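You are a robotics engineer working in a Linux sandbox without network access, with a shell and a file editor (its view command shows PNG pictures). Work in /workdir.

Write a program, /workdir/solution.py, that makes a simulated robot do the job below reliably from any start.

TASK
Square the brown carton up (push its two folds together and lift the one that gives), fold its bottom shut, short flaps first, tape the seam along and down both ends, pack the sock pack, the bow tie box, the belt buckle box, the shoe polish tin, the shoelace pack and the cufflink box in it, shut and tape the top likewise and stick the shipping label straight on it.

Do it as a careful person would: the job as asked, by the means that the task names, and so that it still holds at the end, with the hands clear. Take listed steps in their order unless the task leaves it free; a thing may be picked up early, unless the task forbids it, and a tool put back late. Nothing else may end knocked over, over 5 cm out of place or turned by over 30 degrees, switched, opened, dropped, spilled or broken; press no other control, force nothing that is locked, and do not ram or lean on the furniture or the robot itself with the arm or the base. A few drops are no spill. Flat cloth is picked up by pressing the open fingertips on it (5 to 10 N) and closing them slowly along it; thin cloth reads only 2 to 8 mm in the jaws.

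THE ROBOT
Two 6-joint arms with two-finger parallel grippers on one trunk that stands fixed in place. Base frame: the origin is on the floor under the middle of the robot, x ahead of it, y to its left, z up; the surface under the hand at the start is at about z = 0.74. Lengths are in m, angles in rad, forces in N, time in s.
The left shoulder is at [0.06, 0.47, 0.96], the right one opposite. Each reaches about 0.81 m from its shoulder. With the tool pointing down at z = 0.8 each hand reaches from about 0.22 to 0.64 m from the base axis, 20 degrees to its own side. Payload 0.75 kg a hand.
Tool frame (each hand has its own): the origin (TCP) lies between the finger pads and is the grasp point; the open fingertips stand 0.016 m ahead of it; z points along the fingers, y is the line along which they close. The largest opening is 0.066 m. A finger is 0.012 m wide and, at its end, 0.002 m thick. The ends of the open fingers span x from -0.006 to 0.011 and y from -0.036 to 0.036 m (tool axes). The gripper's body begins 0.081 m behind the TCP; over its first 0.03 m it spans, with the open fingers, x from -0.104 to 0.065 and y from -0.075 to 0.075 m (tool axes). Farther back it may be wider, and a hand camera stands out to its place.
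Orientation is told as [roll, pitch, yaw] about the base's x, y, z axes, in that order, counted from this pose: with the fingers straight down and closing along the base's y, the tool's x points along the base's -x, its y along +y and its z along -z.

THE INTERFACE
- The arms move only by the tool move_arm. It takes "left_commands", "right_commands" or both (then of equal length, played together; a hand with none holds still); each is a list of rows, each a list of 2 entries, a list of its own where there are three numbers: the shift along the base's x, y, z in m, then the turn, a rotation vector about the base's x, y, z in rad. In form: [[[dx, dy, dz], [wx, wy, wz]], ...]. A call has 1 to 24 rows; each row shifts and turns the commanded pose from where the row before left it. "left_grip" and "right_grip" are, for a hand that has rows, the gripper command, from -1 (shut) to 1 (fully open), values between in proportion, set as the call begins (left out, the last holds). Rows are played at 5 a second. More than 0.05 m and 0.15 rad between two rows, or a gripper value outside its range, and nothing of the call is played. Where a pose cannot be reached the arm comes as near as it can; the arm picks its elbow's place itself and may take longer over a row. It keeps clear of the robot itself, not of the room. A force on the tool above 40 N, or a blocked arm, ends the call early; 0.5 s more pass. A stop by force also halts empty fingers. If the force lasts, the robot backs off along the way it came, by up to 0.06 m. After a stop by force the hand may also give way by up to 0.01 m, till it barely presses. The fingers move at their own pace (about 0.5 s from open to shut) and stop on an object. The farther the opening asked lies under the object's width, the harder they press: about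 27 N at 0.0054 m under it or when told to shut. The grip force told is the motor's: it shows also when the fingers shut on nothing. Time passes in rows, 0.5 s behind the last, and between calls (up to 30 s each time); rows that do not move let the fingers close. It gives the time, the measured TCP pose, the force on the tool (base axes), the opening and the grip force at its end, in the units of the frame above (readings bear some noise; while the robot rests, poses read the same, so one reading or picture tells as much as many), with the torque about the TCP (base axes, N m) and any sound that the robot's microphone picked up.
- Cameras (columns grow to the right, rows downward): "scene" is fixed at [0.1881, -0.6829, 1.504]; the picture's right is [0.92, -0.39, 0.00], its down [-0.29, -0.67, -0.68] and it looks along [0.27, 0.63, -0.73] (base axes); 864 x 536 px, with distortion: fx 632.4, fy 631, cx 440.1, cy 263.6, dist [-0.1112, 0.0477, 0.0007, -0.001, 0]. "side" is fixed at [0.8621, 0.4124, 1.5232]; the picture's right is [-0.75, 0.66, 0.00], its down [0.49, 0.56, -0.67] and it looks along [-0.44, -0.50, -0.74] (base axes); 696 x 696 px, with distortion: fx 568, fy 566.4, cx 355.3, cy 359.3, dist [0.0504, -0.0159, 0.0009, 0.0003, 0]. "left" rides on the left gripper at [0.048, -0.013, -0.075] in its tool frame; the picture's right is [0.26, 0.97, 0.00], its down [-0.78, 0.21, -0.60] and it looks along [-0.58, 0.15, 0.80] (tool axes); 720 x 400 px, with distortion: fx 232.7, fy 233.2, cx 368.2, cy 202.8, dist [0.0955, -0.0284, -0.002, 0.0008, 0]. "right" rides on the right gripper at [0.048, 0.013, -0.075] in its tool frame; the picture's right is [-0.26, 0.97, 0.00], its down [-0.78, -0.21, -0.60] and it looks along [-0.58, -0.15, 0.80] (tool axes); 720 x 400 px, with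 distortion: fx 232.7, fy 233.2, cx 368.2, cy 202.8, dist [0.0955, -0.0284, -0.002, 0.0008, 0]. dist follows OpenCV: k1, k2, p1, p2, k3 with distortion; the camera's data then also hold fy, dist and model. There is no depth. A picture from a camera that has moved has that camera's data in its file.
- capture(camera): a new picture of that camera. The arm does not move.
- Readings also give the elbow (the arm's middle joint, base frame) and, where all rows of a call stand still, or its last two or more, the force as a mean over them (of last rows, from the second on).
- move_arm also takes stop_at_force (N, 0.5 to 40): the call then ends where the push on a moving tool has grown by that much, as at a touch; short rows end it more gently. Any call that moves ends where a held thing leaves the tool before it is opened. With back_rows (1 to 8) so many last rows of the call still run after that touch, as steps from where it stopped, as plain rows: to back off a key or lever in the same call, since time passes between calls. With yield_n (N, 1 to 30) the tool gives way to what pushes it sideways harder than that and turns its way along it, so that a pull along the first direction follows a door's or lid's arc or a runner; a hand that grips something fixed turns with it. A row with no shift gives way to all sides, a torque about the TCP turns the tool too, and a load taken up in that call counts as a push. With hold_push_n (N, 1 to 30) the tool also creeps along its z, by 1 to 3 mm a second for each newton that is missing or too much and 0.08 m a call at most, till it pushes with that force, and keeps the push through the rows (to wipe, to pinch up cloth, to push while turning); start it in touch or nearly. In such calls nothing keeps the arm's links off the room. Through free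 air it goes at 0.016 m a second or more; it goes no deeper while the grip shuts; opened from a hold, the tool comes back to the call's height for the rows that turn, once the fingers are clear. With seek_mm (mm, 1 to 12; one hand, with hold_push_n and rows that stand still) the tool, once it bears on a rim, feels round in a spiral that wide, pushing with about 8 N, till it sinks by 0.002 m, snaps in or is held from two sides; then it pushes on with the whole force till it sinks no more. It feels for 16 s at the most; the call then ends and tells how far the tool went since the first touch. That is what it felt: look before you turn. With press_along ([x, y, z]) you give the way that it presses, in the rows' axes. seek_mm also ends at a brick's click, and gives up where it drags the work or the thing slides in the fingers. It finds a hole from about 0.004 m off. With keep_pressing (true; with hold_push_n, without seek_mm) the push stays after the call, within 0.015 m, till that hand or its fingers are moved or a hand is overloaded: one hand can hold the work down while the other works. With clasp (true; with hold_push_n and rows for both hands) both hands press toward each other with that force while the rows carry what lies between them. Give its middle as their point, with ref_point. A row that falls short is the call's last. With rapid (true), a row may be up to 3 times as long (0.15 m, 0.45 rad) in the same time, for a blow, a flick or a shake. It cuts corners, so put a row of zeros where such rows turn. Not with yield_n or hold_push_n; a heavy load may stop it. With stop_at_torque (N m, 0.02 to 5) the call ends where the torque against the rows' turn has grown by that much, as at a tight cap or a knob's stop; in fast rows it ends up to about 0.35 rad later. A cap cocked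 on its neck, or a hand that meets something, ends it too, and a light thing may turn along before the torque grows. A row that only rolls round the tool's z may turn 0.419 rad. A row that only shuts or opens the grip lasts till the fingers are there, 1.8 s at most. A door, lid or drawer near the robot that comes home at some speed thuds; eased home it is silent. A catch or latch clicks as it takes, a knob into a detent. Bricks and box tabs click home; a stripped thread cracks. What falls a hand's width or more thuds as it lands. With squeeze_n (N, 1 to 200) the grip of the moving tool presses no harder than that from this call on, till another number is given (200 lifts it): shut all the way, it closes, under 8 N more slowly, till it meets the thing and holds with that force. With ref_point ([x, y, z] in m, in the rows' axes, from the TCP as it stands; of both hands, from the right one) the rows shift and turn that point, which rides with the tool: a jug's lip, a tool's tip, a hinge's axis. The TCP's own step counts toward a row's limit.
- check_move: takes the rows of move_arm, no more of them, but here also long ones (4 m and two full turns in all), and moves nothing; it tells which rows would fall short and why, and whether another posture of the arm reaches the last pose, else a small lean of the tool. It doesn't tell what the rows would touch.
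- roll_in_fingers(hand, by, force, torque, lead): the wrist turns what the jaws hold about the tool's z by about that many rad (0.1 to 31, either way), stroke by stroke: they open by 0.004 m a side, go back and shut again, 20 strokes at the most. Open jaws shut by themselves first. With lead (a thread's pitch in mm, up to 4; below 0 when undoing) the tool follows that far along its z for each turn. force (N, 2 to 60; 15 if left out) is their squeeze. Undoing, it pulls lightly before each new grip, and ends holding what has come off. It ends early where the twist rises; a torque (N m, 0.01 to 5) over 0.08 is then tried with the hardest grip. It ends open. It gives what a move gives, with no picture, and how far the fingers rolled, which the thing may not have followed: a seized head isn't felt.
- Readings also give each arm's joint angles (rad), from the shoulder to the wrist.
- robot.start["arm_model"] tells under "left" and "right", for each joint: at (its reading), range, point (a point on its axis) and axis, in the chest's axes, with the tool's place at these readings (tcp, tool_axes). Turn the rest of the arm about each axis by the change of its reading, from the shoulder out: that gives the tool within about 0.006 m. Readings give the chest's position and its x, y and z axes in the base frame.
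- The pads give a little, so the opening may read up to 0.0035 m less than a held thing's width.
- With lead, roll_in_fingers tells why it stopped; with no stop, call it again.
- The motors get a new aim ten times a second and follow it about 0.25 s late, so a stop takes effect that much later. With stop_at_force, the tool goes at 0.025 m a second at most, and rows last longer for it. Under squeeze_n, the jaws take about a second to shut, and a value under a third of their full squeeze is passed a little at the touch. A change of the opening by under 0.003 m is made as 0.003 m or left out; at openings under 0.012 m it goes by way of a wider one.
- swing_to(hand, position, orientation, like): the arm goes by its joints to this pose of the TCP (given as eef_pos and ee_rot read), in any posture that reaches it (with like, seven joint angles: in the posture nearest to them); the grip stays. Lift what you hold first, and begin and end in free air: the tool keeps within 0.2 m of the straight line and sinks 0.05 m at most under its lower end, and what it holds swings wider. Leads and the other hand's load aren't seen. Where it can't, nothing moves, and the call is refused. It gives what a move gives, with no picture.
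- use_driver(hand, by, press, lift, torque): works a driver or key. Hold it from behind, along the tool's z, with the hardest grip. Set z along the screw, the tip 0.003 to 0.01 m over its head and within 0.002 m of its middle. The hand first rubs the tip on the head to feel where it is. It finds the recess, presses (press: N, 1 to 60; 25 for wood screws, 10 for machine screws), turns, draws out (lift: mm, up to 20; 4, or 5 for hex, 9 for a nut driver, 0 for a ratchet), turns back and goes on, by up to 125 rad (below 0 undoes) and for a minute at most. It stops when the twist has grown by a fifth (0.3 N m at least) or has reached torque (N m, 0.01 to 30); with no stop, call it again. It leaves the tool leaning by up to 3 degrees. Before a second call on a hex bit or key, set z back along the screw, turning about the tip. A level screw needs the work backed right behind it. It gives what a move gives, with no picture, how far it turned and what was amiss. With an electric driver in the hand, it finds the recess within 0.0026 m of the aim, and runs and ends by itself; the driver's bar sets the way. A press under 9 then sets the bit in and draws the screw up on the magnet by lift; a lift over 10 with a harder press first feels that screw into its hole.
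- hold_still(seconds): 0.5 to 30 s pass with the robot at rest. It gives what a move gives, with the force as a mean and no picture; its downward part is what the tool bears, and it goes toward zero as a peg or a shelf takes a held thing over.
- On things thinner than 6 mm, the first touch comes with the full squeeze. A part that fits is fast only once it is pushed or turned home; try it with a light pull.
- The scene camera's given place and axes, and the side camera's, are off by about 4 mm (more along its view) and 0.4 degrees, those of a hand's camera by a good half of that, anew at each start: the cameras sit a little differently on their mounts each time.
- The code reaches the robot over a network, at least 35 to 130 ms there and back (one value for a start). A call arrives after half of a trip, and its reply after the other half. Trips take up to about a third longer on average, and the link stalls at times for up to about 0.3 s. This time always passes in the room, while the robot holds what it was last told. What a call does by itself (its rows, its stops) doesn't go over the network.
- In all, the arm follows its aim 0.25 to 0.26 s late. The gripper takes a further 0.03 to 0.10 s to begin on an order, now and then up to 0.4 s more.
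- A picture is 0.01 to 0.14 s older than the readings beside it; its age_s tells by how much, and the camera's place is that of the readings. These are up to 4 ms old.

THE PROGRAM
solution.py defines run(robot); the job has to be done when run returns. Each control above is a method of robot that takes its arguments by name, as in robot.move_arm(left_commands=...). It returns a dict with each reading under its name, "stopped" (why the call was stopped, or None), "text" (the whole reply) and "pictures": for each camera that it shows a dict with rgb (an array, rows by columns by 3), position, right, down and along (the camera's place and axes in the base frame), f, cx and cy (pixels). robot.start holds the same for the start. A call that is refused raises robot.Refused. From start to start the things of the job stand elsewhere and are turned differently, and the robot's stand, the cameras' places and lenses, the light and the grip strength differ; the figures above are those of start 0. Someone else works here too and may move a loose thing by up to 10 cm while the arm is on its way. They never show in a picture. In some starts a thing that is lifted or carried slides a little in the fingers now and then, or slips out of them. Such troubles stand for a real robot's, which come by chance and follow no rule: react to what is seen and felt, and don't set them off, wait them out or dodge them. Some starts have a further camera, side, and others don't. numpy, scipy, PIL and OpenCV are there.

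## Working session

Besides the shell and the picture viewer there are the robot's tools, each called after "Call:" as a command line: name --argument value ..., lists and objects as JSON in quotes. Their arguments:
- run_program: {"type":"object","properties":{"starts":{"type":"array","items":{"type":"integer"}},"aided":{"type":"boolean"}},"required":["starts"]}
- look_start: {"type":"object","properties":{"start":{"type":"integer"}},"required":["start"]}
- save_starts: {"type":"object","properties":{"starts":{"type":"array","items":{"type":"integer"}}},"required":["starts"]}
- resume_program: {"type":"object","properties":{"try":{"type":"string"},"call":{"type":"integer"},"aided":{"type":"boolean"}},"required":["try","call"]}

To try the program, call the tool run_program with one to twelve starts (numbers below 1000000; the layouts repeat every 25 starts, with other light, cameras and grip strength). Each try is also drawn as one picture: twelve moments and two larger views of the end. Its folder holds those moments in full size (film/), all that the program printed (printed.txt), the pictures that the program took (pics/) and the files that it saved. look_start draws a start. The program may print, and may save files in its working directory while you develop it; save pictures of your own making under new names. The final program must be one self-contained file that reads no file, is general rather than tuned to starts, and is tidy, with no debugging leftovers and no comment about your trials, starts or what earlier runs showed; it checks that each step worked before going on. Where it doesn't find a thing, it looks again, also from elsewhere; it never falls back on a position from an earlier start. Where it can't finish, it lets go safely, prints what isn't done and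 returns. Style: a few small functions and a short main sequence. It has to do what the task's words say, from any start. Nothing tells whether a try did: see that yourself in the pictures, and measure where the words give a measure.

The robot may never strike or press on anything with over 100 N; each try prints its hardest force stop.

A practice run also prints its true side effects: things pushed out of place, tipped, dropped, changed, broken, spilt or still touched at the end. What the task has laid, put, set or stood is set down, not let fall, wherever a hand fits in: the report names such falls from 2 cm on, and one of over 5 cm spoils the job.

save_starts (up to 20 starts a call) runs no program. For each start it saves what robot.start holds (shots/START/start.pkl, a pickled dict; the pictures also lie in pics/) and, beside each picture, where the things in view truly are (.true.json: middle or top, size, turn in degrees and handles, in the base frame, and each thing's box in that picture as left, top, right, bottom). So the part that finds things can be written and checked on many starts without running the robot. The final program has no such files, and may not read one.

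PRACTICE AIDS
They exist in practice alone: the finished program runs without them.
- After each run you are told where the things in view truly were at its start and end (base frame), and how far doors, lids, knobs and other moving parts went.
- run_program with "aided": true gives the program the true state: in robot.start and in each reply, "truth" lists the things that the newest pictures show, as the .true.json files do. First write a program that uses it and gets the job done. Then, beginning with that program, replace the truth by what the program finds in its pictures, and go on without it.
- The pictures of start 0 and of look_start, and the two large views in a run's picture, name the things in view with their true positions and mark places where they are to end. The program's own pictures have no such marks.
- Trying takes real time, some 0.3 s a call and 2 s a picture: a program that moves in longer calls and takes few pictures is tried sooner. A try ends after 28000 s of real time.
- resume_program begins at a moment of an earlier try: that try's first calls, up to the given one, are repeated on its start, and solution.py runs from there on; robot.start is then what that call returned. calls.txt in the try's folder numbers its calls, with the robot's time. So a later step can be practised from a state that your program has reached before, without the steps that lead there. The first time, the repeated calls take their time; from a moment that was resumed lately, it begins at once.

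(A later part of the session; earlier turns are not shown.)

```bash
cd /workdir; cat dev/plan.py dev/base.py dev/box.py
```

```text
FINGER=np.array([[.002,.002,.012,.005],[.001,.005,-.002,.010],[0,.008,-.02,.016],[.012,.011,-.043,.016],[-.012,.011,-.043,.016],[0,.01,-.065,.021]])
PALM=np.array([[0,y,-.086,.023] for y in (-.058,-.03,0,.03,.058)]+[[0,0,-.115,.04],[0,.03,-.115,.028],[0,-.03,-.115,.028],[0,0,-.16,.035],[0,0,-.2,.042],[-.094,0,-.112,.033],[-.055,0,-.125,.02],[.055,0,-.08,.016],[.04,0,-.095,.016]])
def block(lo,hi): lo,hi=np.array(lo,float),np.array(hi,float); return (lo+hi)/2,np.eye(3),(hi-lo)/2
ROOM=[block([-1,-2,0],[2,2,.82]),block([.69,-2,0],[2,2,1.06]),block([-.5,-.62,0],[.16,.62,.83])]
def body(arm,q):
    """Spheres (x, y, z, radius) that cover the arm, its hand and what the hand holds."""
    p,R,pts,_=chain(arm.name,q+arm.cal[:6]); f=FINGER+[0,0.0165*(arm.grip+1),0,0]; hand=np.vstack([f,f*[1,-1,1,1],PALM,arm.held])
    s=np.linspace(0,1,7)[:-1,None]; links=np.vstack([pts[2]+(pts[3]-pts[2])*s,pts[2]+(pts[0]-pts[2])*s[1:4]])
    return np.vstack([np.column_stack([p+hand[:,:3]@R.T,hand[:,3]]),np.column_stack([links,np.full(len(links),.042)])])
def stack(boxes): return tuple(np.array([b[k] for b in boxes]) for k in range(3))
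def gaps(spheres,boxes):
    m,M,h=boxes; d=np.abs(np.einsum('sbi,bij->sbj',spheres[:,None,:3]-m,M))-h
    return np.linalg.norm(np.maximum(d,0),axis=2)+np.minimum(d.max(2),0)-spheres[:,3:]
def apart(a,b): return (np.linalg.norm(a[:,None,:3]-b[None,:,:3],axis=2)-a[:,3:]-b[:,3]).min()
def route(arm,goal,other,boxes,margin=0.025,start=None):
    """Corners of a joint path to goal that keeps clear of the boxes and of the other arm."""
    start=arm.q if start is None else start; boxes=stack(ROOM+boxes); them=body(other,other.q); rng=np.random.default_rng(0)
    def room(q): s=body(arm,q); return np.append(gaps(s,boxes).min(0),apart(s,them)-0.015)
    ends=[(q,room(q)) for q in (start,goal)]
    def free(q):
        need=np.minimum.reduce([np.minimum(margin,r-0.004+0.03*np.abs(q-e).max()) for e,r in ends])
        return (room(q)>=need).all()
    def clear(a,b):
        n=int(np.abs((b-a)*[1,1,1,.5,.6,.35]).max()/0.035)+1
        return all(free(a+(b-a)*k/n) for k in sorted(range(1,n+1),key=lambda k:-(k&-k)))
    way=[start,goal]
    if not clear(start,goal):
        trees=[[(start,None)],[(goal,None)]]; way=None
        for k in range(1500):
            A,B=trees[k%2],trees[1-k%2]; q=start+(goal-start)*rng.random()+rng.normal(size=6)*[.3,.35,.3,.5,.5,.5]*(1+k/300)+[0,-.25,0,0,0,0]
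            q=np.clip(q,LO+[1.6,.7,.55,.05,2.2 if min(start[4],goal[4])>0 else .05,.05],HI-[1,.05,.3,.05,.05,.05]); a=min(A,key=lambda n:np.abs(n[0]-q).sum())
            q=a[0]+(q-a[0])*min(1,rng.uniform(0.15,1.5)/np.abs(q-a[0]).max())
            if not clear(a[0],q): continue
            A.append((q,a)); b=min(B,key=lambda n:np.abs(n[0]-q).sum())
            if clear(q,b[0]):
                back=lambda n:[n[0]]+(back(n[1]) if n[1] else []); way=(back(A[-1])[::-1]+back(b))[::1-2*(k%2)]; break
        if way is None: raise Unreachable(f'no free way for the {arm.name} arm')
        for _ in range(2):
            way=[q for a,b in zip(way,way[1:]) for q in (a,(a+b)/2)]+[goal]; i=0
            while i<len(way)-2:
                j=next(j for j in range(len(way)-1,i,-1) if j==i+1 or clear(way[i],way[j])); way=way[:i+1]+way[j:]; i+=1
    return way[1:]
BRANCHES=np.array([[0,0,1.5,0,1,0],[0,0,1.5,0,-1,0],[0,0,1.5,2,1,-2],[0,0,1.5,-2,1,2],[0,0,1.5,2,-1,-2],[0,0,1.5,-2,-1,2],[0,0,1.5,3,1,0],[0,0,1.5,-3,1,0],[0,0,1.5,2,1,2],[0,0,1.5,-2,1,-2]])
def posture(arm,poses,fits=lambda q:True):
    """Joints for the first pose from which all the poses can be followed, and the whole joint path."""
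    best=None; seen=[]; err=Unreachable(f'the {arm.name} arm has no fit posture')
    for near in BRANCHES:
        try:
            q=arm.solve(poses[0],near)
            if any(np.abs(q-o).max()<0.01 for o in seen): continue
            seen.append(q); t=np.array([q]+arm.track(poses[1:],q=q))
        except Unreachable as e: err=e; continue
        c=np.abs(np.diff(t,axis=0)).sum()+0.3*np.abs(q-arm.q).sum()+0.5*np.abs(t[:,3]).max()
        if fits(t) and (best is None or c<best[0]): best=(c,t)
    if best is None: raise err
    return best[1]
def travel(rig,arm,poses,boxes,**kw):
    """Bring an arm through free air to the first of the poses (or to given joints)."""
    goal=poses if isinstance(poses,np.ndarray) else posture(arm,poses)[0]
    arm.relax()
    if kw: rig.play(**{arm.name:[arm.q]*3},**kw)
    for _ in range(4):
        if all(rig.slew(arm,q) for q in route(arm,goal,rig.other(arm),boxes)): return
    raise Unreachable(f'the {arm.name} arm is held up on its way')
import sys, os, pickle, json, glob, time
LOG=open('log.txt','w')
def log(*a):
    print(*a,file=LOG); LOG.flush()
np.set_printoptions(precision=4,suppress=True,linewidth=200)
TRUTH={}; NOW={}; COUNT=[0]; REC=[]
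_call=Rig.call
def _logged(s,name,**kw):
    COUNT[0]+=1; r=_call(s,name,**kw)
    NOW.clear()
    for t in r.get('truth',[]): TRUTH[t['name']]=t; NOW[t['name']]=t
    if name=='capture': log(COUNT[0],'capture',kw['camera']); return r
    REC.append((COUNT[0],name,{h:(a.q.copy(),a.way.copy(),a.bias.copy(),a.sent,a.read(r) if 'clock' in r else None,a.load,r.get(h+'_force'),r.get(h+'_moment')) for h,a in s.arms.items()}))
    for h,a in s.arms.items():
        if h+'_commands' in kw or kw.get('hand')==h:
            q=a.read(r)
            if q is None: q=joints(r,h)
            p,R=a.true(q); p0,R0=a.true()
            try: f=np.round(a.felt(r),1)
            except Exception: f=None
            log(COUNT[0],h[0],'at',np.round(p,3),'err',np.round((p-p0)*1000).astype(int),'felt',f,'rot',np.round(logr(R@R0.T)*1000).astype(int),'w',r[h+'_width'],'q',np.round(q,2),'F',r[h+'_force'])
    extra=[l for l in r['text'].split('\n') if not l.startswith(('left_','right_','chest','clock','left joints allow','right joints allow','stops so far'))]
    if extra: log('   !!',extra)
    return r
Rig.call=_logged
def state(tag=''):
    f=lambda *ns:' '.join(('%g'%NOW['brown carton '+n]['now'] if 'brown carton '+n in NOW else '.') for n in ns); c=NOW.get('brown carton'); g=NOW.get('blue tape gun')
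    W=('front','left','back','right')
    log('  ##',COUNT[0],tag,c and (c['centre'],c['yaw'],c['tilt']),'inside',NOW.get('brown carton inside',{}).get('top'),'| wall',f('right wall','left wall'),'| bot',f(*[w+' bottom flap' for w in W]),'| top',f(*[w+' top flap' for w in W]),'| gun',g and (g['centre'],g['yaw'],g['tilt'],g.get('handles')))
def snap(rig,tag='',cams=('scene','side')):
    seen={}
    for c in cams:
        if c in SIDE or c in rig.fixed: rig.shoot(c); seen.update(NOW)
    NOW.update(seen); state(tag)
def checkpoint(rig,tag,**data):
    robot=rig.robot; rig.robot=None; r=rig.r; rig.r={k:v for k,v in r.items() if k!='pictures'}
    data={k:(('OBJ',type(v).__name__,v.__dict__) if type(v).__name__ in ('Carton','Gun') else v) for k,v in data.items()}
    pickle.dump((COUNT[0],{k:(v.__dict__ if isinstance(v,Arm) else v) for k,v in rig.__dict__.items() if k!='arms'},data,TRUTH),open(f'ck_{tag}.pkl','wb')); rig.robot=robot; rig.r=r
    pickle.dump(REC,open('rec.pkl','wb')); log('CHECKPOINT',tag,COUNT[0])
def restore(robot,run,tag):
    f=sorted(glob.glob(f'/workdir/runs/{run}*/ck_{tag}.pkl'))[0]; n,d,data,T=pickle.load(open(f,'rb')); COUNT[0]=n; TRUTH.update(T)
    rig=Rig.__new__(Rig); rig.__dict__.update(d); rig.robot=robot
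    for k in 'LR': a=Arm.__new__(Arm); a.__dict__.update(d[k]); setattr(rig,k,a)
    rig.arms={'left':rig.L,'right':rig.R}
    for k,v in data.items():
        if isinstance(v,tuple) and len(v)==3 and isinstance(v[0],str) and v[0]=='OBJ': o=globals()[v[1]].__new__(globals()[v[1]]); o.__dict__.update(v[2]); data[k]=o
    return rig,data
rad=np.radians; deg=np.degrees
def tip(P,R,y=0): return (np.array(P,float)-R@[0.002,y,0.016],R)
def up(P,z): return (P[0]+[0,0,z],P[1])
def branch(a,poses):
    best=None
    for near in ([0,0,1.5,0,1,0],[0,0,1.5,0,-1,0],[0,0,1.5,2,1,-2],[0,0,1.5,-2,1,2],[0,0,1.5,2,-1,-2],[0,0,1.5,-2,-1,2]):
        try: q=a.solve(poses[0],np.array(near,float)); t=np.array([q]+a.track(poses[1:],q=q))
        except Unreachable as e: err=e; continue
        c=np.abs(np.diff(t,axis=0)).sum()+0.3*np.abs(q-a.q).sum()
        if best is None or c<best[0]: best=(c,q)
    if best is None: raise err
    return best[1]
def clutter():
    out=[]
    for n,t in TRUTH.items():
        if 'carton' in n or 'centre' not in t or 'size' not in t or 'gun' in n or 'label' in n and 'feeder' not in n: continue
        out.append((np.array(t['centre']),rz(rad(t.get('yaw',0))),np.array(t['size'])/2))
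    return out+[block([.68,-.5,.74],[1,.1,1.03]),block([.27,-.5,.74],[.61,-.36,.8])]
def true_place(rig,box,tag=''):
    """dev: carton place from the truth"""
    snap(rig,tag); c=NOW['brown carton']; g=lambda n:np.array(NOW['brown carton '+n]['centre'])
    psi=rad((c['yaw']+90+60)%180-60); m=np.array(c['centre'][:2]); v=(rz(psi)@[0.0868,0,0])[:2]; m=min((m+v,m-v),key=lambda p:np.linalg.norm(p-box.place[:2]))
    log('  ## place',np.round(m,3),round(deg(psi),1),'was',np.round(box.place[:2],3),round(deg(box.place[2]),1)); box.place=np.array([*m,psi])
def restore_at(robot,run,tag,call):
    """dev: calibration from a checkpoint, arm state from the record of that call"""
    rig,data=restore(robot,run,tag); rec=pickle.load(open(sorted(glob.glob(f'/workdir/runs/{run}*/rec.pkl'))[0],'rb')); e=[r for r in rec if r[0]<=call][-1]; COUNT[0]=call
    for h,a in rig.arms.items(): a.q,a.way,a.bias,a.sent=e[2][h][:4]; a.load=e[2][h][5]; a.push=a.pushed=np.zeros(3)
    return rig,data
def lag(rig,tag=''):
    out=[]
    for h,a in rig.arms.items():
        q=a.read(rig.r); c=ik(h,*a.sent,q); out.append(np.round((c-q+a.sag(q))*1000).astype(int))
    log('  ## lag',tag,*out)
X,Y,Z=np.eye(3); rad=np.radians
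BENCH=np.array([0.385,-0.07,rad(55)])
TIPS=np.array([[x,y,0.016] for x in (-0.004,0.007) for y in (-0.002,0.002)])
def up(P,z): return P[0]+Z*z,P[1]
def poke(P,n,M):
    """Pose in which the shut fingertips, turned as M, touch the point P of a face with the outward normal n."""
    c=M@[0.0015,0,0.016]; return P-c-n*((TIPS@M.T-c)@n).min(),M
def attitude(spin,across,along):
    """Hand pointing down, spun by some degrees and slanted by two slopes."""
    return tool([across,along,-1],rz(rad(spin))@Y)
class Carton:
    """The standing carton. Its frame lies in the middle of the upper rim: x across the seam, y along it."""
    def __init__(s,place,legs):
        s.place=np.array(place,float); s.legs=legs; s.long=s.short=0; s.rim=TABLE+TALL+(FLAP+0.001 if legs else BOARD)
    def at(s,p,M=np.eye(3)):
        K=rz(s.place[2]); return np.array([*s.place[:2],s.rim])+K@p,K@M
    def boxes(s,place=None,corner=np.pi/2):
        x=s.place if place is None else place; R=rz(x[2])@ry(np.pi/2); middle=np.array([*x[:2],s.rim-TALL/2])
        return carton_boxes(middle-R@[0,-np.cos(corner),np.sin(corner)]*SHORT/2,R,corner,rad([s.long,s.short]*2),[0 if s.legs else np.pi/2]*4)
    def flap(s,out,angle,M,face=1):
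        """Fingertip pose on the flap of the wall that faces `out`, and the way to push it."""
        f=rad(angle); n=face*(np.sin(f)*Z+np.cos(f)*out); hinge=out*[SHORT+BOARD,LONG+BOARD,0]/2-Z*0.004*abs(out[1])
        spot=hinge+np.interp(angle,[0,90,130],[0.064,0.052,0.045])*(np.cos(f)*Z-np.sin(f)*out)+n*BOARD/2
        return s.at(*poke(spot,n,M)),-rz(s.place[2])@n
def raised(arm,P,height):
    """A pose above P, leant towards the shoulder if the arm needs that."""
    axis=unit(np.cross(P[0]-shoulder(arm.name),Z))
    for lean in np.arange(0,0.7,0.1):
        Q=P[0]+Z*height,rv(axis*lean)@P[1]
        if np.linalg.norm(Q[0]-Q[1][:,2]*WRIST-shoulder(arm.name))<0.58: break
    return Q
def flap_hand(box,kind,hand,angle,effort=0):
    """Pose and push of one hand while both bend a pair of flaps."""
    s=-SIDE[hand]; part=lambda *v:np.interp(angle,[0,90,160],v)
    if kind=='long': P,way=box.flap(s*X,angle,attitude(170,-0.7,-0.42) if s>0 else attitude(-10,0.55,0.3))
    else: P,way=box.flap(s*Y,angle,attitude(90,0,-part(0.45,0.25,-0.06)) if s>0 else attitude(-90,part(0.45,0.1,0),part(0.3,0.25,-0.04)))
    return P,way*effort*CREASE[kind]
CREASE={'long':5.5,'short':4.0}
def bend(rig,box,kind,angles,effort):
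    """Both hands follow their flaps through the angles; effort is the share of the creases' force that they expect."""
    return rig.servo(**{h:[flap_hand(box,kind,h,a,e) for a,e in np.broadcast(angles,effort)] for h in SIDE})
def reach_flaps(rig,box,kind,first,last):
    for h,a in rig.arms.items():
        way=[flap_hand(box,kind,h,f)[0] for f in np.linspace(first,last,12)]
        travel(rig,a,[raised(a,way[0],0.05)]+way,box.boxes(),**{h+'_grip':1 if (h,kind)==('left','short') else -1})
    rig.go(**{h:flap_hand(box,kind,h,first)[0] for h in SIDE},step=0.015)
def let_up(rig,box,kind,angles):
    rig.L.relax(); rig.R.relax()
    way={h:[flap_hand(box,kind,h,f)[0] for f in angles] for h in SIDE}
    rig.go(**{h:w+[raised(rig.arms[h],w[-1],0.06)] for h,w in way.items()},step=0.012)
def fold_short(rig,box):
    reach_flaps(rig,box,'short',-35,160); bend(rig,box,'short',[-22,-12,-4,4,12],[0,0,0,0.4,0.7]); snap(rig,'s12',['side'])
    bend(rig,box,'short',range(20,51,10),1); snap(rig,'s50',['side']);  bend(rig,box,'short',range(60,91,10),1); snap(rig,'s90',['side']); bend(rig,box,'short',range(100,161,10),1)
    snap(rig,'deep'); rig.call('hold_still',seconds=4); let_up(rig,box,'short',range(150,59,-15)); box.short=90
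def fold_long(rig,box):
    reach_flaps(rig,box,'long',box.long-25,90); bend(rig,box,'long',box.long+np.array([-14,-5,5,15]),[0,0,0.3,0.6]); snap(rig,'l0',['side'])
    bend(rig,box,'long',range(5,46,10),np.linspace(0.7,1,5)); snap(rig,'l45',['side']); bend(rig,box,'long',[55,65,75,83,90],1.1)
    snap(rig,'long'); rig.call('hold_still',seconds=4); let_up(rig,box,'long',[75,60,45]); box.long=53
def flap_pinch(box,angle=0,lift=0):
    """The right hand's pose that pinches the nearer long flap from above."""
    bent=ry(rad(angle)); return box.at(bent@Z*(0.055+lift)-X*(SHORT+BOARD)/2,bent@attitude(-90,0,0.35))
def set_up(rig,box):
    """Carry the open carton by a flap to where both hands can work on it, and bend its long flaps outward."""
    L,R=rig.L,rig.R; start=box.place.copy(); way=[]
    for part,lift in [(0,0.06),(0,0)]+[(k/6,0.012) for k in range(7)]+[(1,0)]:
        box.place=start+(BENCH-start)*part; way.append(flap_pinch(box,0,lift))
    box.place=start; ahead=way+[Carton(BENCH,box.legs) and flap_pinch(Carton(BENCH,box.legs),-40)]
    travel(rig,R,ahead,box.boxes(),right_grip=0); rig.go(right=way[1],step=0.015); rig.settle(R)
    rig.play(right=[R.q]*4,right_grip=-1); rig.go(right=way[2:],step=0.012); rig.settle(R); box.place=BENCH.copy()
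    def inside(angle):
        (p,M),push=box.flap(X,angle,attitude(-90,-0.3,-0.5),-1); return (p-rz(box.place[2])@Y*0.01,M),push
    travel(rig,L,[raised(L,inside(35)[0],0.05)]+[inside(f)[0] for f in (35,0,-40)],box.boxes(),left_grip=-1); rig.go(left=[inside(35)[0],inside(15)[0]],step=0.012)
    angles=np.arange(0,-41,-8); force=np.interp(-angles,[0,12,40],[0,3,4.5])
    rig.servo(left=[(inside(f)[0],inside(f)[1]*n) for f,n in zip(angles,force)],right=[(flap_pinch(box,f),-inside(0)[1]*n) for f,n in zip(angles,force)]); snap(rig,'bent')
    L.relax(); R.relax()
    rig.go(left=[inside(f)[0] for f in (-30,-20,0,15)],right=[flap_pinch(box,f) for f in (-32,-25,-21,-21)],step=0.015); box.long=-21
    rig.play(right=[R.q]*4,right_grip=0); rig.go(left=raised(L,L.true(),0.05),right=flap_pinch(box,-21,0.06))
```

```bash
cd /workdir; cat dev/gun.py dev/flip.py dev/goods.py
```

```text
GUN_GRIP=np.array([-0.188,0.034,-0.003]); GUN_HOLD=ry(-rad(37))@DOWN@rz(np.pi); ROLLER=0.011
GUN_BODY=np.array([[0,0,0,.03],[-.103,.059,0,.06],[-.045,.025,0,.035],[-.24,.034,0,.016],[-.285,.034,0,.016]])
class Gun:
    """The tape gun. Its frame lies in the roller: x along the handle to the front, y to the roll's side, z along the roller."""
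    def __init__(s,origin,yaw): s.home=np.array(origin),rz(yaw); s.grip=GUN_GRIP; s.hold=GUN_HOLD
    def hand(s,p,G): return p+G@s.grip,G@s.hold
    def seat(s,arm,grip,hold):
        s.grip,s.hold=grip,hold; arm.lever=-grip@hold; arm.load=((np.array([-0.11,0.045,0])-grip)@hold,3.0)
        arm.held=np.column_stack([(GUN_BODY[:,:3]-grip)@hold,GUN_BODY[:,3]])
    def over(s,box,along,height,lean):
        """Hand pose that puts the roller there in the seam's plane, with the handle leant forward by some degrees."""
        return s.hand(*box.at(np.array([0,along,height+BOARD/2]),rx(-rad(lean))@np.column_stack([-Z,-Y,-X])))
def gun_way(arm,gun,heights):
    """Poses that hold the lying gun by its handle, turned by a few degrees if the wrist needs that."""
    for turn in (0,4,-4,7,-7,10,-10):
        p,M=gun.hand(*gun.home); way=[(p+Z*h,rz(rad(turn))@rv(-4.5*max(h,0)*gun.home[1][:,1])@M) for h in heights]
        try: q=posture(arm,way,lambda q:np.abs(q[:,[3,5]]).max()<2.92 and q[:,4].min()>0.16); log('## gun turn',turn,q[[0,-1]]); return way,q[0]
        except Unreachable: pass
    raise Unreachable('the tape gun')
def take_gun(rig,gun,obstacles):
    R=rig.R; gun.grip,gun.hold=GUN_GRIP,GUN_HOLD; way,q=gun_way(R,gun,(0.06,0,0.08)); travel(rig,R,q,obstacles,right_grip=0.6); gstate(rig,gun,'above',['right']); rig.go(right=way[1],step=0.01); rig.settle(R)
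    rig.play(right=[R.q]*5,right_grip=-1); gun.seat(R,GUN_GRIP,GUN_HOLD); gstate(rig,gun,'gripped',['right','side']); rig.go(right=way[2],step=0.012)
def put_gun(rig,gun,obstacles):
    R=rig.R; gun.seat(R,GUN_GRIP,GUN_HOLD); way,q=gun_way(R,gun,(0.09,0.004,-0.002,0.06)); travel(rig,R,q,obstacles); rig.go(right=way[1],step=0.012)
    R.load=None; rig.go(right=way[2],step=0.01); rig.play(right=[R.q]*5,right_grip=0.6); R.lever=0*Z; R.held=Arm.held; rig.go(right=way[3],step=0.015)
def hold_pose(box,end,height=0):
    """The left hand's pose that holds the long flaps down: astride the seam near its end, or beside the tape."""
    spot,M=([0,0.08,0],tool([0,-1,-1],X)) if end else ([0.045,0,0],attitude(170,-0.45,-0.35))
    return box.at(*poke(spot+Z*(height+BOARD/2),Z,M))
def hold_down(rig,box,end,obstacles):
    L=rig.L; top=0.075 if end else 0.04; travel(rig,L,[hold_pose(box,end,top),hold_pose(box,end)],obstacles,left_grip=1 if end else -1)
    heights=np.arange(top-0.02,0,-0.015); rig.servo(left=[(hold_pose(box,end,h),-Z*end*np.interp(h,[0,0.04,0.055],[11,7,0])) for h in heights])
    rig.servo(left=[(hold_pose(box,end),-14*Z,Z)]*2); box.long=90
def lay_tape(rig,box,gun,obstacles,resume=False):
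    L,R=rig.L,rig.R; u=rz(box.place[2])@Y; wall=LONG/2+BOARD; at=lambda *a:gun.over(box,*a)
    def roll(steps,end):
        return rig.servo(right=steps,left=[(hold_pose(box,end),-14*Z-0.8*u*(u@step[1]),Z) for step in steps])
    if not resume:
        travel(rig,R,[at(-wall-0.03,0.03,-8),at(-wall-0.03,-0.06,-8),at(-wall,ROLLER,-8),at(0,ROLLER,0),at(wall,ROLLER,63),at(wall+0.03,-0.06,63)],obstacles)
        gstate(rig,gun,'ready',['right','side','scene','left'],True); checkpoint(rig,'ready',box=box,gun=gun)
    rig.servo(right=[(at(-wall-d,h,-8),0*Z) for d,h in ((0.03,-0.02),(0.03,-0.058),(0.02,-0.058))]); shut=rig.r['right_width']
    for reach in np.arange(-wall-0.016,-wall+0.03,0.004):
        roll([(at(reach,-0.058,-8),np.interp(reach+wall,[-0.012,0],[0,4])*u)],True); log('## pried',round((rig.r['right_width']-shut)*1000,1),round(reach+wall,3))
        if rig.r['right_width']-shut>0.00025: break
    for k,h in enumerate(np.linspace(-0.047,0.019,7)):
        roll([(at(reach+0.001*k,h,-8),np.interp(h,[0,0.012],[4,0])*u)],True); log('## pried',round((rig.r['right_width']-shut)*1000,1),round(h,3))
    gstate(rig,gun,'wall',['side','scene']); edge=reach-0.001; R.relax(); roll([(at(edge+0.012,0.019,-8),0*Z)]*2,True); R.relax()
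    roll([(at(s,ROLLER,np.interp(s,[-0.12,0],[-8,0])),-6*Z,Z) for s in np.r_[edge+0.012,np.linspace(edge+0.012,0.03,9)]],True); gstate(rig,gun,'half',['side','scene'])
    L.relax(); rig.go(left=hold_pose(box,True,0.05),step=0.015); travel(rig,L,PARK['left'],obstacles)
    rig.servo(right=[(at(s,ROLLER,np.interp(s,[0.04,0.115],[0,63])),-5*Z,Z) for s in np.linspace(0.045,wall-0.008,6)]); gstate(rig,gun,'top',['side','scene']); checkpoint(rig,'top',box=box,gun=gun)
    hold_down(rig,box,False,obstacles); R.bias=np.zeros(6)
    roll([(at(wall+0.002,ROLLER,63),-3*Z),(at(wall+0.012,0.008,63),0*Z),(at(wall+0.017,-0.004,63),0*Z)],False); R.bias=np.zeros(6)
    roll([(at(wall+ROLLER,h,63),-6*u,u) for h in (-0.004,-0.006,-0.018,-0.031,-0.044,-0.058)],False); gstate(rig,gun,'down',['side','scene'])
    R.relax(); L.push=-14*Z; p,M=at(wall+0.04,-0.055,63); rig.go(left=L.true(),right=(p,M),step=0.012); rig.go(right=(p+rz(box.place[2])@[-0.11,0.01,0.02],M),step=0.015)
    L.relax(); rig.go(left=hold_pose(box,False,0.05),step=0.015); gstate(rig,gun,'cut',['side','scene','left'])
def gstate(rig,gun,tag,cams=('scene','side'),use=False):
    snap(rig,tag,cams); g=NOW.get('blue tape gun'); p,Rm=rig.at(rig.R)
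    if g:
        h=Rm.T@(np.array(g['handles'][0])-p); c=Rm.T@(np.array(g['centre'])-p); d=GUN_HOLD@(c-h); a=np.arctan2(-d[2],d[0]); hold=ry(-a)@GUN_HOLD
        grip=(np.array([-.238,.034,0])-hold@h+np.array([-.144,.051,0])-hold@c)/2; log('  ## @@',tag,'pivot',round(deg(a),1),'grip',np.round(grip,3),'yaw',round(deg(np.arctan2(d[1],np.hypot(d[0],d[2]))-np.arctan2(.017,.094)),1))
        if use: gun.seat(rig.R,grip,hold)
LYING=np.array([0.43,-0.08,rad(10)])
def clasp_step(hand,state,gap=0,force=0):
    """Pose, push and normal of a shut hand whose tip presses on an end wall; the fingers' backs grip card well.
    The state is the point midway between the tips, the carton's heading and how far the hands have rolled with it."""
    K=rz(state[3]); n=-SIDE[hand]*K@Y; lean,dip,roll=rad([54,65,115] if hand=='left' else [45,35,65])
    z=-n*np.cos(lean)+np.sin(lean)*K@ry(dip+state[4])@X; x=unit(z*(z@n)-n)
    return poke(state[:3]+n*(LONG/2+BOARD+gap),n,np.column_stack([x,np.cross(z,x),z])@rz(roll)),-n*force,n
def lay_down(rig,box,obstacles):
    """Lift the carton between two fingertips near one long wall, so that it swings on to the other, and set it down."""
    start=np.r_[box.at(np.array([-0.068,0,-0.06]))[0],box.place[2],0]; ahead=rz(LYING[2])@X
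    arc=[np.r_[[*LYING[:2],TABLE]+ahead*(0.2*np.sin(a)-0.135)+Z*0.2*np.cos(a),LYING[2],0.8] for a in rad([19,25,31,37,41])]
    lifted=start+[0,0,0.05,0,0.25]; way=[*np.linspace(start,lifted,4),*np.linspace(lifted,arc[0]+[-0.02,0,0.03,0,0],7)[1:],*arc]
    for h,a in rig.arms.items(): travel(rig,a,[clasp_step(h,start,0.035)[0]]+[clasp_step(h,w)[0] for w in way],box.boxes()+obstacles,**{h+'_grip':-1})
    rig.servo(**{h:[clasp_step(h,start,gap)[:2] for gap in (0.02,0.008,0.004)] for h in SIDE})
    for force in (2.5,5): rig.servo(left=[clasp_step('left',start,0,force)[:2]],right=[clasp_step('right',start,0,force)])
    snap(rig,'clasp',['side'])
    for part in (way[1:4],way[4:7],way[7:10],way[10:12],way[12:]):
        rig.servo(left=[clasp_step('left',w,0,5)[:2] for w in part],right=[clasp_step('right',w,0,5) for w in part]); snap(rig,'way',['side'])
    rig.L.relax(); rig.R.relax(); rig.go(**{h:clasp_step(h,way[-1],0.035)[0] for h in SIDE},step=0.01); snap(rig,'lying')
STOOD=np.array([0.385,-0.11,rad(15)])
def stand_up(rig,lying,legs,obstacles):
    """Pinch the upper flap of the lying carton, whose walls' middle and heading are given, and swing it upright."""
    R=rig.R; foot=TALL/2+(FLAP if legs else BOARD); half=SHORT/2+BOARD
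    def pinch(part,back=0):
        a=part*np.pi/2; x,y,heading=lying+(STOOD-lying)*part; K=rz(heading)@ry(a); F=K@ry(rad(20)*np.sin(a)**2*min(1,9*(1-part)))
        middle=[x,y,TABLE+half*np.cos(a)+foot*np.sin(a)+0.012*min(10*part,10*(1-part),1)]; M=F@tool(rz(rad(25))@X,-Z)
        return middle+K@[-TALL/2,0,half-BOARD/2]+F@[-0.05,-0.01,0]-M[:,2]*back,M
    way=[pinch(k/18) for k in range(19)]; hull=np.array([*lying[:2],TABLE+half]),rz(lying[2]),np.array([TALL/2+FLAP,LONG/2+BOARD,half])
    travel(rig,R,[pinch(0,0.08)]+way,obstacles+[hull],right_grip=0); rig.go(right=way[0],step=0.015); rig.settle(R)
    rig.play(right=[R.q]*4,right_grip=-1); rig.go(right=way[1:],step=0.015); rig.settle(R,tol=0.003)
    rig.play(right=[R.q]*4,right_grip=0); rig.go(right=raised(R,pinch(1,0.055),0))
    return Carton(STOOD,legs)
LEAN=rad(24); FLOOR=TABLE+0.011
class Good:
    """One of the things to pack; place holds x, y and the heading of its length."""
    def __init__(s,name,paint,size,row,tilt): s.name=name; s.paint=paint; s.size=np.array(size); s.row=row; s.tilt=rad(tilt); s.place=None
    def box(s): return np.array([*s.place[:2],TABLE+s.size[2]/2]),rz(s.place[2]),s.size/2
    def spins(s): return np.arange(0,6.28,np.pi/6 if 'tin' in s.name else np.pi/2 if s.size[0]<0.055 else np.pi)
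def shopping_list():
    return [Good('bow tie box',(0,10,0.3,0.8),[0.085,0.048,0.026],-1,15),Good('sock pack',(186,10,0.25,0.8),[0.085,0.05,0.038],1,14),Good('shoelace pack',(46,6,0.45,0.9),[0.075,0.034,0.02],-1,11),
            Good('belt buckle box',None,[0.056,0.05,0.024],1,8),Good('cufflink box',(224,7,0.28,0.8),[0.05,0.044,0.03],-1,6),Good('shoe polish tin',(135,20,0.18,0.8),[0.053,0.053,0.022],1,5)]
def grasp(foot,K,height,lean):
    """Hand pose that holds a thing of that height by its upper half; foot is the middle of its underside, K its axes."""
    M=K@ry(-lean)@DOWN; return foot+K@Z*(height-0.007)-M@[0.001,0,0.009],M
def back_off(P,far): return P[0]-P[1][:,2]*far,P[1]
def opening(width): return float(min(1,2*width/0.066-1))
def room_for(arm,P,boxes):
    """How far the arm keeps from the boxes at a pose, less a little if it is nearly stretched."""
    for near in BRANCHES[[0,1,4]]:
        try: q=arm.solve(P,near)
        except Unreachable: continue
        return min(gaps(body(arm,q),boxes).min(),0.012)-0.01*ramp(q[2],0.9,0.5)-0.01*ramp(abs(q[4]),0.5,0.1)
    return -1
def grasps(arm,good,place,leans,boxes):
    """The grasps of a thing at that place, the roomiest first."""
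    found=[(grasp(np.array([*place[:2],TABLE])+rz(place[2])@X*off,rz(place[2]+spin),good.size[2],lean),lean,spin,off) for lean in leans for spin in good.spins() for off in (0,)]
    return sorted([(room_for(arm,f[0],boxes)-0.005*abs(f[1]-LEAN),*f) for f in found],key=lambda f:-f[0])
def take(rig,arm,good,obstacles,leans=(LEAN,)):
    """Pick a thing up from the table; returns its width in the jaws, or None if no grasp has room."""
    h=arm.name; arm.grip=opening(good.size[1]+0.016)
    for room,P,lean,spin,_ in grasps(arm,good,good.place,leans,stack(obstacles)):
        if room<-0.003: return None
        way=[raised(arm,P,0.07),up(P,0.03),P]
        try: q=posture(arm,way); break
        except Unreachable: pass
    else: return None
    log('## take',good.name,round(room,3),round(deg(spin)))
    travel(rig,arm,q[0],obstacles+[good.box()],**{h+'_grip':arm.grip}); rig.servo(**{h:[(P,0*Z) for P in way[1:]]}); rig.settle(arm)
    rig.play(**{h:[arm.q]*4,h+'_grip':-1}); width=rig.r[h+'_width']; arm.relax()
    arm.held=np.array([[*ry(lean)@[x*(good.size[0]/2-0.015),0,good.size[2]/2-0.007]+[0,0,0.009],0.026] for x in (-1,0,1)]); rig.go(**{h:way[0]},step=0.015)
    return width
def slide(rig,arm,spots,obstacles,force=5):
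    """Press a fingertip on something at the first of the spots and draw it along through the others."""
    arm.grip=-1; boxes=stack(obstacles); found=[]
    for lean in rad([20,30,40,50]):
        for heading in np.arange(0,6.28,np.pi/8):
            for roll in (1,-1):
                M=rz(heading)@ry(-lean)@DOWN@rz(roll*rad(80)); way=[poke(p,Z,M) for p in spots]
                found.append((min(room_for(arm,P,boxes) for P in way)-0.01*abs(lean-0.6),way))
    for room,way in sorted(found,key=lambda f:-f[0]):
        if room<-0.004: break
        try: q=posture(arm,[raised(arm,way[0],0.05)]+way+[raised(arm,way[-1],0.05)])
        except Unreachable: continue
        log('## slide',round(room,3),np.round(way[0][1][:,2],2),spots); h=arm.name; travel(rig,arm,q[0],obstacles,**{h+'_grip':-1}); rig.servo(**{h:[(up(way[0],0.02),0*Z),(up(way[0],0.006),0*Z)]})
        steps=[(p,a[1]) for a,b in zip(way,way[1:]) for p in np.linspace(a[0],b[0],2+int(np.linalg.norm(a[0]-b[0])/0.025))]
        rig.servo(**{h:[(P,-force*Z,Z) for P in steps[:1]+steps]}); arm.relax(); rig.go(**{h:[up(way[-1],0.01),raised(arm,way[-1],0.05)]},step=0.015)
        return True
    return False
def free_up(rig,arm,good,obstacles,leans=(LEAN,)):
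    """Slide a thing the shortest free way to where it can be grasped."""
    boxes=stack(obstacles); middle,K,half=good.box(); rim=np.array([[x,y,0] for x in (-1,0,1) for y in (-1,0,1)])*half@K.T; ways=[rz(a)@X for a in np.arange(0,6.28,np.pi/8)]
    for far in np.arange(0.015,0.2,0.015):
        ways=[w for w in ways if (middle+w*far)[0]>0.3 and gaps(np.column_stack([middle+w*far+rim,np.zeros(9)]),boxes).min()>0.004]; arm.grip=opening(good.size[1]+0.016)
        for room,w in sorted([(grasps(arm,good,good.place+w*far,leans,boxes)[0][0],w) for w in ways],key=lambda f:-f[0]):
            if room>0.007 and slide(rig,arm,[middle+Z*half[2],middle+Z*half[2]+w*far],obstacles): good.place=good.place+w*far; return
    raise Unreachable(good.name)
def stow(rig,box,good,level,width,obstacles):
    """Set the held thing on its stack in the middle of the carton, clear of the short flaps' sweep."""
    L=rig.L; K=rz(box.place[2]); tilt=K@ry(-good.row*good.tilt)@rz(-np.pi/2)
    edge=np.array([*box.place[:2],level])+K@X*good.row*(0.036-good.size[1]/2); P=grasp(edge+tilt@Y*good.row*good.size[1]/2,tilt,good.size[2],LEAN)
    top=box.rim+FLAP+0.02-level; way=[raised(L,P,h) for h in (top,top/2)]+[up(P,0.025),up(P,0.002)]
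    travel(rig,L,way,box.boxes()+obstacles); rig.servo(left=[(W,0*Z) for W in way[1:]]); snap(rig,good.name,['left','side'])
    rig.play(left=[L.q]*4,left_grip=opening(width+0.014)); L.held=Arm.held; L.relax(); rig.go(left=way[2::-1],step=0.02)
def true_goods(goods):
    for g in goods:
        if 'dry' in os.getcwd() and g.place is not None: continue
        t=TRUTH[g.name]; g.place=np.array([*t['centre'][:2],rad(t['yaw'])+(np.pi/2)*(t['size'][1]>t['size'][0]+0.001)])
def pack(rig,box,goods,obstacles):
    level={-1:FLOOR,1:FLOOR}
    for k,good in enumerate(goods):
        rest=obstacles+[g.box() for g in goods[k+1:]]; width=take(rig,rig.L,good,rest+box.boxes())
        if width is None:
            free_up(rig,rig.L,good,rest+box.boxes()); log('## meant',good.place); snap(rig,'slid',['left','side']); true_goods([good]); log('## is',good.place); width=take(rig,rig.L,good,rest+box.boxes())
        stow(rig,box,good,level[good.row],width,rest); level[good.row]+=good.size[2]
        snap(rig,'in',['left','side']); log('## lies',[(n[:4],np.round((np.array(t['centre'])-[*box.place[:2],TABLE])@rz(box.place[2])*1000),t['yaw'],t['tilt']) for n,t in NOW.items() if n in [g.name for g in goods[:k+1]]])
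```

```bash
cd /workdir; cat dev/see.py; for f in f1 f2 f3 f4 e5 e10; do echo "#### $f"; cat dev/$f.py; done; cat dev/dry.py; cat dev/pv.py; cat dev/t.py
```

```text
from scipy.optimize import minimize
def cuboid(middle,half,M=np.eye(3)): return middle+CORNERS*half@M.T
def drum(middle,radius,half): return np.array([[radius*np.cos(a),radius*np.sin(a),z] for a in np.arange(20)*np.pi/10 for z in (-half,half)])+middle
def hsv(c):
    if 'hsv' not in c: c['hsv']=cv2.cvtColor(balance(c).astype(np.float32),cv2.COLOR_RGB2HSV)
    return c['hsv']
def likeness(c,paint):
    """How much each pixel speaks for (up to 1) or against (down to -1) a paint; the dark robot says nothing."""
    if paint not in c:
        h,s,v=hsv(c).transpose(2,0,1); hue,spread,pale,deep=paint
        like=ramp(np.abs((h-hue+180)%360-180),spread+5,spread)*ramp(s,pale-0.06,pale+0.06)*ramp(s,deep+0.06,deep-0.06)*ramp(v,0.08,0.16)
        c[paint]=(like-(1-like)*(1-(v<0.42)*ramp(s,0.35,0.25))).astype(np.float32)
    return c[paint]
def cover(c,paint,solids):
    """Sum of the likeness over the picture of some convex solids, and the area of that picture."""
    W=likeness(c,paint); hulls=[]
    for P in solids:
        X=(P-c['position'])@c['axes']
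        if X[:,2].min()>0.02 and (np.abs(X[:,:2])/X[:,2:]).min(0).max()<1.8: hulls.append(np.clip(project(c,P),-2000,2000))
    if not hulls: return 0,0
    lo=np.maximum(np.vstack(hulls).min(0).astype(int)-1,0); hi=np.maximum(np.vstack(hulls).max(0).astype(int)+3,0); W=W[lo[1]:hi[1],lo[0]:hi[0]]
    if not W.size: return 0,0
    mask=np.zeros(W.shape,np.uint8)
    for uv in hulls: cv2.fillConvexPoly(mask,cv2.convexHull(((uv-lo)*16).astype(np.int32)),255,cv2.LINE_AA,4)
    return (W*mask).sum()/255,mask.sum()/255
def agreement(views,parts):
    sums=np.array([cover(c,*part) for c in views for part in parts]).sum(0); return sums[0],sums[0]/max(sums[1],1)
def match(views,model,guesses,steps,keep=3):
    """The parameters near the best guesses at which the model's painted solids fit the views best, and how well."""
    cost=lambda x:-agreement(views,model(x))[0]; guesses=sorted(map(np.array,guesses),key=cost)[:keep]
    found=[minimize(cost,x,method='Nelder-Mead',options=dict(initial_simplex=np.vstack([x,x+np.diag(steps)]),xatol=0.03*min(steps),fatol=2,maxfev=80*len(x))) for x in guesses]
    if not found: return None,-1
    x=min(found,key=lambda r:r.fun).x; return x,agreement(views,model(x))[1]
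def blobs(c,paint,height,least,most=1):
    """Where the patches of a paint with an area between least and most lie, if they are that high above the table."""
    n,_,stats,middles=cv2.connectedComponentsWithStats(cv2.morphologyEx((likeness(c,paint)>0).astype(np.uint8),cv2.MORPH_CLOSE,np.ones((3,3))))
    if n<2: return []
    P=onplane(c,middles[1:],TABLE+height); depth=(P-c['position'])@c['axes'][:,2]; area=stats[1:,4]*(depth/c['f'])**2
    return list(P[(depth>0)&(area>least)&(area<most)&(P[:,0]>0.2)&(P[:,0]<0.8)&(np.abs(P[:,1])<0.75),:2])
BLUE=(212,8,0.3,1.1); ORANGE=(33,7,0.53,1.1); CARD=(32,9,0.2,0.55)
ROLL=np.array([-0.103,0.059,0])
GUN_PARTS=[(BLUE,[drum(ROLL+[0,0,0.024],0.037,0.001),cuboid([-0.23,0.034,0],[0.065,0.011,0.016])]),(ORANGE,[drum(ROLL,0.0535,0.024)])]
def placed(parts,p,M): return [(paint,[p+P@M.T for P in solids]) for paint,solids in parts]
def find_gun(views):
    lying=lambda x:(np.array([x[0],x[1],TABLE+0.029])-rz(x[2])@ROLL,rz(x[2]))
    hubs=[p for c in views for p in blobs(c,BLUE,0.053,0.001,0.008)]
    x,score=match(views,lambda x:placed(GUN_PARTS,*lying(x)),[(*p,a) for p in hubs for a in np.arange(0,6.2,0.2)],[0.006,0.006,0.06])
    return (lying(x)[0],x[2],score) if x is not None else None
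def sketch(c,parts):
    im=c['rgb'][:,:,::-1].copy()
    for _,solids in parts:
        for P in solids: cv2.polylines(im,[cv2.convexHull((project(c,P)*16).astype(np.int32))],True,(0,255,0),1,cv2.LINE_AA,4)
    return im
#### f1
def run(robot):
    rig,d=restore(robot,'033','stand'); box=Carton([.396,-.081,0],True); L,R=rig.L,rig.R
    set_up(rig,box); true_place(rig,box,'spread'); fold_short(rig,box); true_place(rig,box,'short')
    fold_long(rig,box); true_place(rig,box,'open'); checkpoint(rig,'open',box=box.__dict__)
    M=tool([0,-1,-1],X); hold=lambda h:box.at(*poke(np.array([0,0.08,h+BOARD/2]),Z,M))
    travel(rig,R,PARK['right'],box.boxes()); travel(rig,L,[hold(0.08),hold(0)],box.boxes(),left_grip=1); L.push=-12*Z; rig.go(left=hold(0),step=0.01); box.long=90; true_place(rig,box,'hold')
    take_gun(rig,(np.array([0.587,-0.481,0.769]),rad(5)),box.boxes()); gstate(rig,'lifted')
    way=[roller(box,-0.14,0.03,-8),roller(box,-0.15,-0.06,-8),roller(box,-0.12,0.011,-8),roller(box,0,0.011,0),roller(box,0.12,0.011,63),roller(box,0.15,-0.06,63)]
    travel(rig,R,way,box.boxes()); rig.settle(R); gstate(rig,'ready',['side','scene','left']); checkpoint(rig,'ready',box=box.__dict__)
#### f2
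def run(robot):
    rig,d=restore(robot,'052','ready'); box=d['box']; L,R=rig.L,rig.R; gun=d['gun']
    lay_tape(rig,box,gun,box.boxes(),True); travel(rig,L,PARK['left'],box.boxes()); put_gun(rig,gun,box.boxes()); travel(rig,R,PARK['right'],box.boxes()); true_place(rig,box,'done'); checkpoint(rig,'taped',box=box,gun=gun)
    for a,s in ((L,1),(R,-1)):
        for far in (0.3,0.27,0.24,0.21):
            try: travel(rig,a,[view_pose(a.name,box.at(np.array([0,s*.12,-.02]))[0],box.at(np.array([-0.1*(s<0),s*far,0.13]))[0],0)],box.boxes()); break
            except Unreachable: pass
        rig.shoot(a.name); travel(rig,a,PARK[a.name],box.boxes())
#### f3
def run(robot):
    rig,d=restore(robot,'055','taped'); box=d['box']; L,R=rig.L,rig.R
    lay_down(rig,box,clutter()); checkpoint(rig,'lying')
#### f4
def run(robot):
    rig,d=restore(robot,'060','lying'); L,R=rig.L,rig.R; goods=shopping_list(); true_goods(goods)
    for g in goods: del TRUTH[g.name]
    fixed=clutter()+[block([.531,.185,.812],[.65,.265,.818])]; obs=fixed+[g.box() for g in goods]
    travel(rig,L,PARK['left'],obs+[block([.28,-.21,.74],[.5,.05,.92])]); box=stand_up(rig,np.array([.432,-.079,rad(9)]),False,obs); true_place(rig,box,'stood')
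    set_up(rig,box); travel(rig,R,PARK['right'],box.boxes()); true_place(rig,box,'spread'); checkpoint(rig,'spread',box=box)
    pack(rig,box,goods,fixed); travel(rig,L,PARK['left'],box.boxes()); true_place(rig,box,'packed'); checkpoint(rig,'packed',box=box)
#### e5
def tip(P,R,y=0): return (np.array(P,float)-R@[0.002,y,0.016],R)
def run(robot):
    rig,d=restore(robot,'006','cal'); L,R=rig.L,rig.R; f=d['flat']; C=rz(f[2]); o=np.array([f[0],f[1],TABLE]); W=lambda x,y,z:o+C@[x,y,z]; n0=np.array([0,0,1.5,0,1,0]); rad=np.radians
    Lp=lambda t,y=0.123,z=0.0:tip(W(0,y,z),C@rx(-rad(t))@DOWN)
    Rp=lambda t,y,z:tip(W(0,-0.29+y,z),C@rx(rad(t))@DOWN,-0.033)
    up=lambda P,z:(P[0]+[0,0,z],P[1])
    arc=lambda th,t=8:Rp(t,0.17*(1-np.cos(rad(th))),0.17*np.sin(rad(th))+0.001-0.004*min(th/60,1))
    rig.play(left=L.sweep(L.solve(up(Lp(25,0.13),0.08),n0)),right=R.sweep(R.solve(up(Rp(5,-0.012,0),0.08),n0)),left_grip=-1,right_grip=1)
    rig.go(left=Lp(27,0.132,0.006),right=Rp(8,-0.012,0.009)); rig.settle(L,R,tol=0.001)
    rig.go(left=Lp(27,0.123,-0.001),right=Rp(8,0,0.007),step=0.005); L.way[:]=0
    for F,th in [(10,2),(22,2),(22,5),(22,10),(16,20),(10,35),(6,50),(4,65)]:
        y,z=0.17*(1-np.cos(rad(th))),0.17*np.sin(rad(th)); u=C@unit([0,0.41-y,-z]); R.push=F*u; L.push=-F*u*[1,1,0]*0.9+[0,0,-1]
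        ok=rig.go(left=[Lp(27,0.123,-0.001)]*3,right=arc(th),step=0.01)
    snap(rig,F,['side']); R.push=np.array([0,3,-3.]); L.push=np.array([0,-3,0]); rig.go(left=Lp(27,0.123,-0.001),right=arc(74),step=0.01); snap(rig,74,['side'])
    R.push=np.array([0,2,-5.]); L.push=np.zeros(3); rig.go(left=Lp(27,0.123,0.001),right=arc(78),step=0.01); rig.go(left=Lp(30,0.17,0.1)); snap(rig,'left off',['side'])
    rig.go(right=[arc(84),arc(90)],step=0.01); snap(rig,90,['side']); checkpoint(rig,'90')
    c=NOW['brown carton']['centre']; H=np.array([c[0]-0.049,c[1]+0.1235,0.83])
    def F(f,r=0.05,off=0):
        f=rad(f); hd=np.interp(f,[0,2.2],[-0.5,0.2]); return tip(H+[-r*np.cos(f)-off*np.sin(f),-r*np.sin(f)+off*np.cos(f),0],rz(hd)@ry(-1.45)@DOWN)
    rig.play(left=L.sweep(L.solve(up(F(0,off=0.05),0.07),np.array([0.8,0.3,2.4,0,-0.7,0]))))
    rig.go(left=F(0,off=0.02))
    for top in (45,90,110,130):
        rig.go(left=[F(f) for f in np.arange(0,top+1,5.0)[::-3][::-1]],step=0.02); snap(rig,f'fold {top}',['side'])
        rig.go(left=[F(f,off=0.005) for f in np.arange(0,top+1,5.0)[::-3]],step=0.02); snap(rig,'free',['side'])
    rig.call('hold_still',seconds=20); snap(rig,'later',['side','left'])
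    checkpoint(rig,'flap')
#### e10
def run(robot):
    rig,d=restore(robot,'014','90'); L,R=rig.L,rig.R; L.grip=-1; f=[0.4299,-0.0363,-0.0056]; C=rz(f[2]); o=np.array([f[0],f[1],TABLE]); W=lambda x,y,z:o+C@[x,y,z]
    Rp=lambda t,y,z:tip(W(0,-0.29+y,z),C@rx(rad(t))@DOWN,-0.033)
    arc=lambda th,t=8:Rp(t,0.17*(1-np.cos(rad(th))),0.17*np.sin(rad(th))+0.001-0.004*min(th/60,1))
    box=[block([.29,-.16,.74],[.57,.09,.92])]
    rig.go(left=up(L.true(),0.1)); travel(rig,L,PARK['left'],box+clutter()); state('park')
    R.push=np.array([0,2,-5.]); rig.go(right=[arc(a,t) for a,t in((100,8),(110,10),(120,13),(130,16),(135,18))],step=0.01); snap(rig,135,['side','scene'])
    rig.call('hold_still',seconds=20); snap(rig,'held',['side'])
    rig.go(right=[arc(a,t) for a,t in((130,16),(120,13),(110,10),(100,8),(90,8))],step=0.01); snap(rig,90,['side'])
    R.push=np.zeros(3); rig.go(right=arc(90)); rig.go(right=(arc(90)[0]+[0,-0.04,0.05],arc(90)[1]),step=0.01); snap(rig,'free',['side'])
    rig.call('hold_still',seconds=20); snap(rig,'later'); checkpoint(rig,'tube')
#!/usr/bin/env python3
"""dry run of solution.py with an ideal robot (catches reach errors). usage: dry.py [start]"""
import os,sys,pickle,numpy as np
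os.makedirs('/tmp/dry',exist_ok=True); os.chdir('/tmp/dry'); G={'__name__':'x'}; exec(open('/workdir/solution.py').read(),G)
st=pickle.load(open(f'/workdir/shots/{sys.argv[1] if len(sys.argv)>1 else 24}/start.pkl','rb'))
def call(s,name,**kw):
    r=dict(st,stopped=None)
    for h,a in s.arms.items(): a.grip=kw.get(h+'_grip',a.grip)
    for h,a in s.arms.items():
        p,R=G['fk'](h,a.q); r[h+'_eef_pos']=p; r[h+'_ee_rot']=G['Rot'].from_matrix(R@G['DOWN'].T).as_euler('xyz'); r[h+'_joint angles']=np.insert(a.q,2,0)
    s.r=r; G['true_place']=lambda *a:0; G['NOW'].update(G['TRUTH']); return r
G['Rig'].call=call
G['true_place']=G['gstate']=lambda *a:0
class R: start=st
G['run'](R()); print('dry ok')
import numpy as np
# pv.py [run|0] pattern n cols [w]: last n matching pics
import cv2,glob,numpy as np,sys,re
a=sys.argv; run=sorted(glob.glob('/workdir/runs/'+('' if a[1]=='0' else a[1])+'*'))[-1]; fs=[f for f in sorted(glob.glob(run+'/pics/*.png')) if re.search(a[2],f.split('/')[-1])][-int(a[3]):]; cols=int(a[4]); W=int(a[5]) if len(a)>5 else 480
exec(open('/workdir/dev/cam.py').read()); out=[]
for f in fs:
    c=loadpic(f); im=(255*(c['rgb'][:,:,::-1]/255.)**0.7).astype(np.uint8)
    if 'scene' in f or 'side' in f:
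        P=np.array([float(v) for v in a[6].split(',')]) if len(a)>6 else np.array([.385,-.07,.9,.27]); u=project(c,P[:3])[0]; r=P[3]*c['f']/np.linalg.norm(P[:3]-c['position'])
        im=cv2.resize(cv2.getRectSubPix(im,(int(2*r),int(1.5*r)),tuple(map(float,u))),(W,W*3//4),interpolation=cv2.INTER_CUBIC)
    else: im=cv2.resize(im[:,93:627],(W,W*3//4),interpolation=cv2.INTER_AREA)
    cv2.putText(im,f.split('/')[-1][:-4],(3,12),0,.4,(0,255,255),1); out.append(im)
while len(out)%cols: out.append(out[0]*0)
cv2.imwrite('/workdir/v/m.png',np.vstack([np.hstack(out[i:i+cols]) for i in range(0,len(out),cols)]))
exec(open('/workdir/dev/kin.py').read()); exec(open('/workdir/dev/cam.py').read())
np.set_printoptions(precision=4,suppress=True,linewidth=200)
import glob,json,pickle
exec(open('/workdir/dev/vis.py').read())
```

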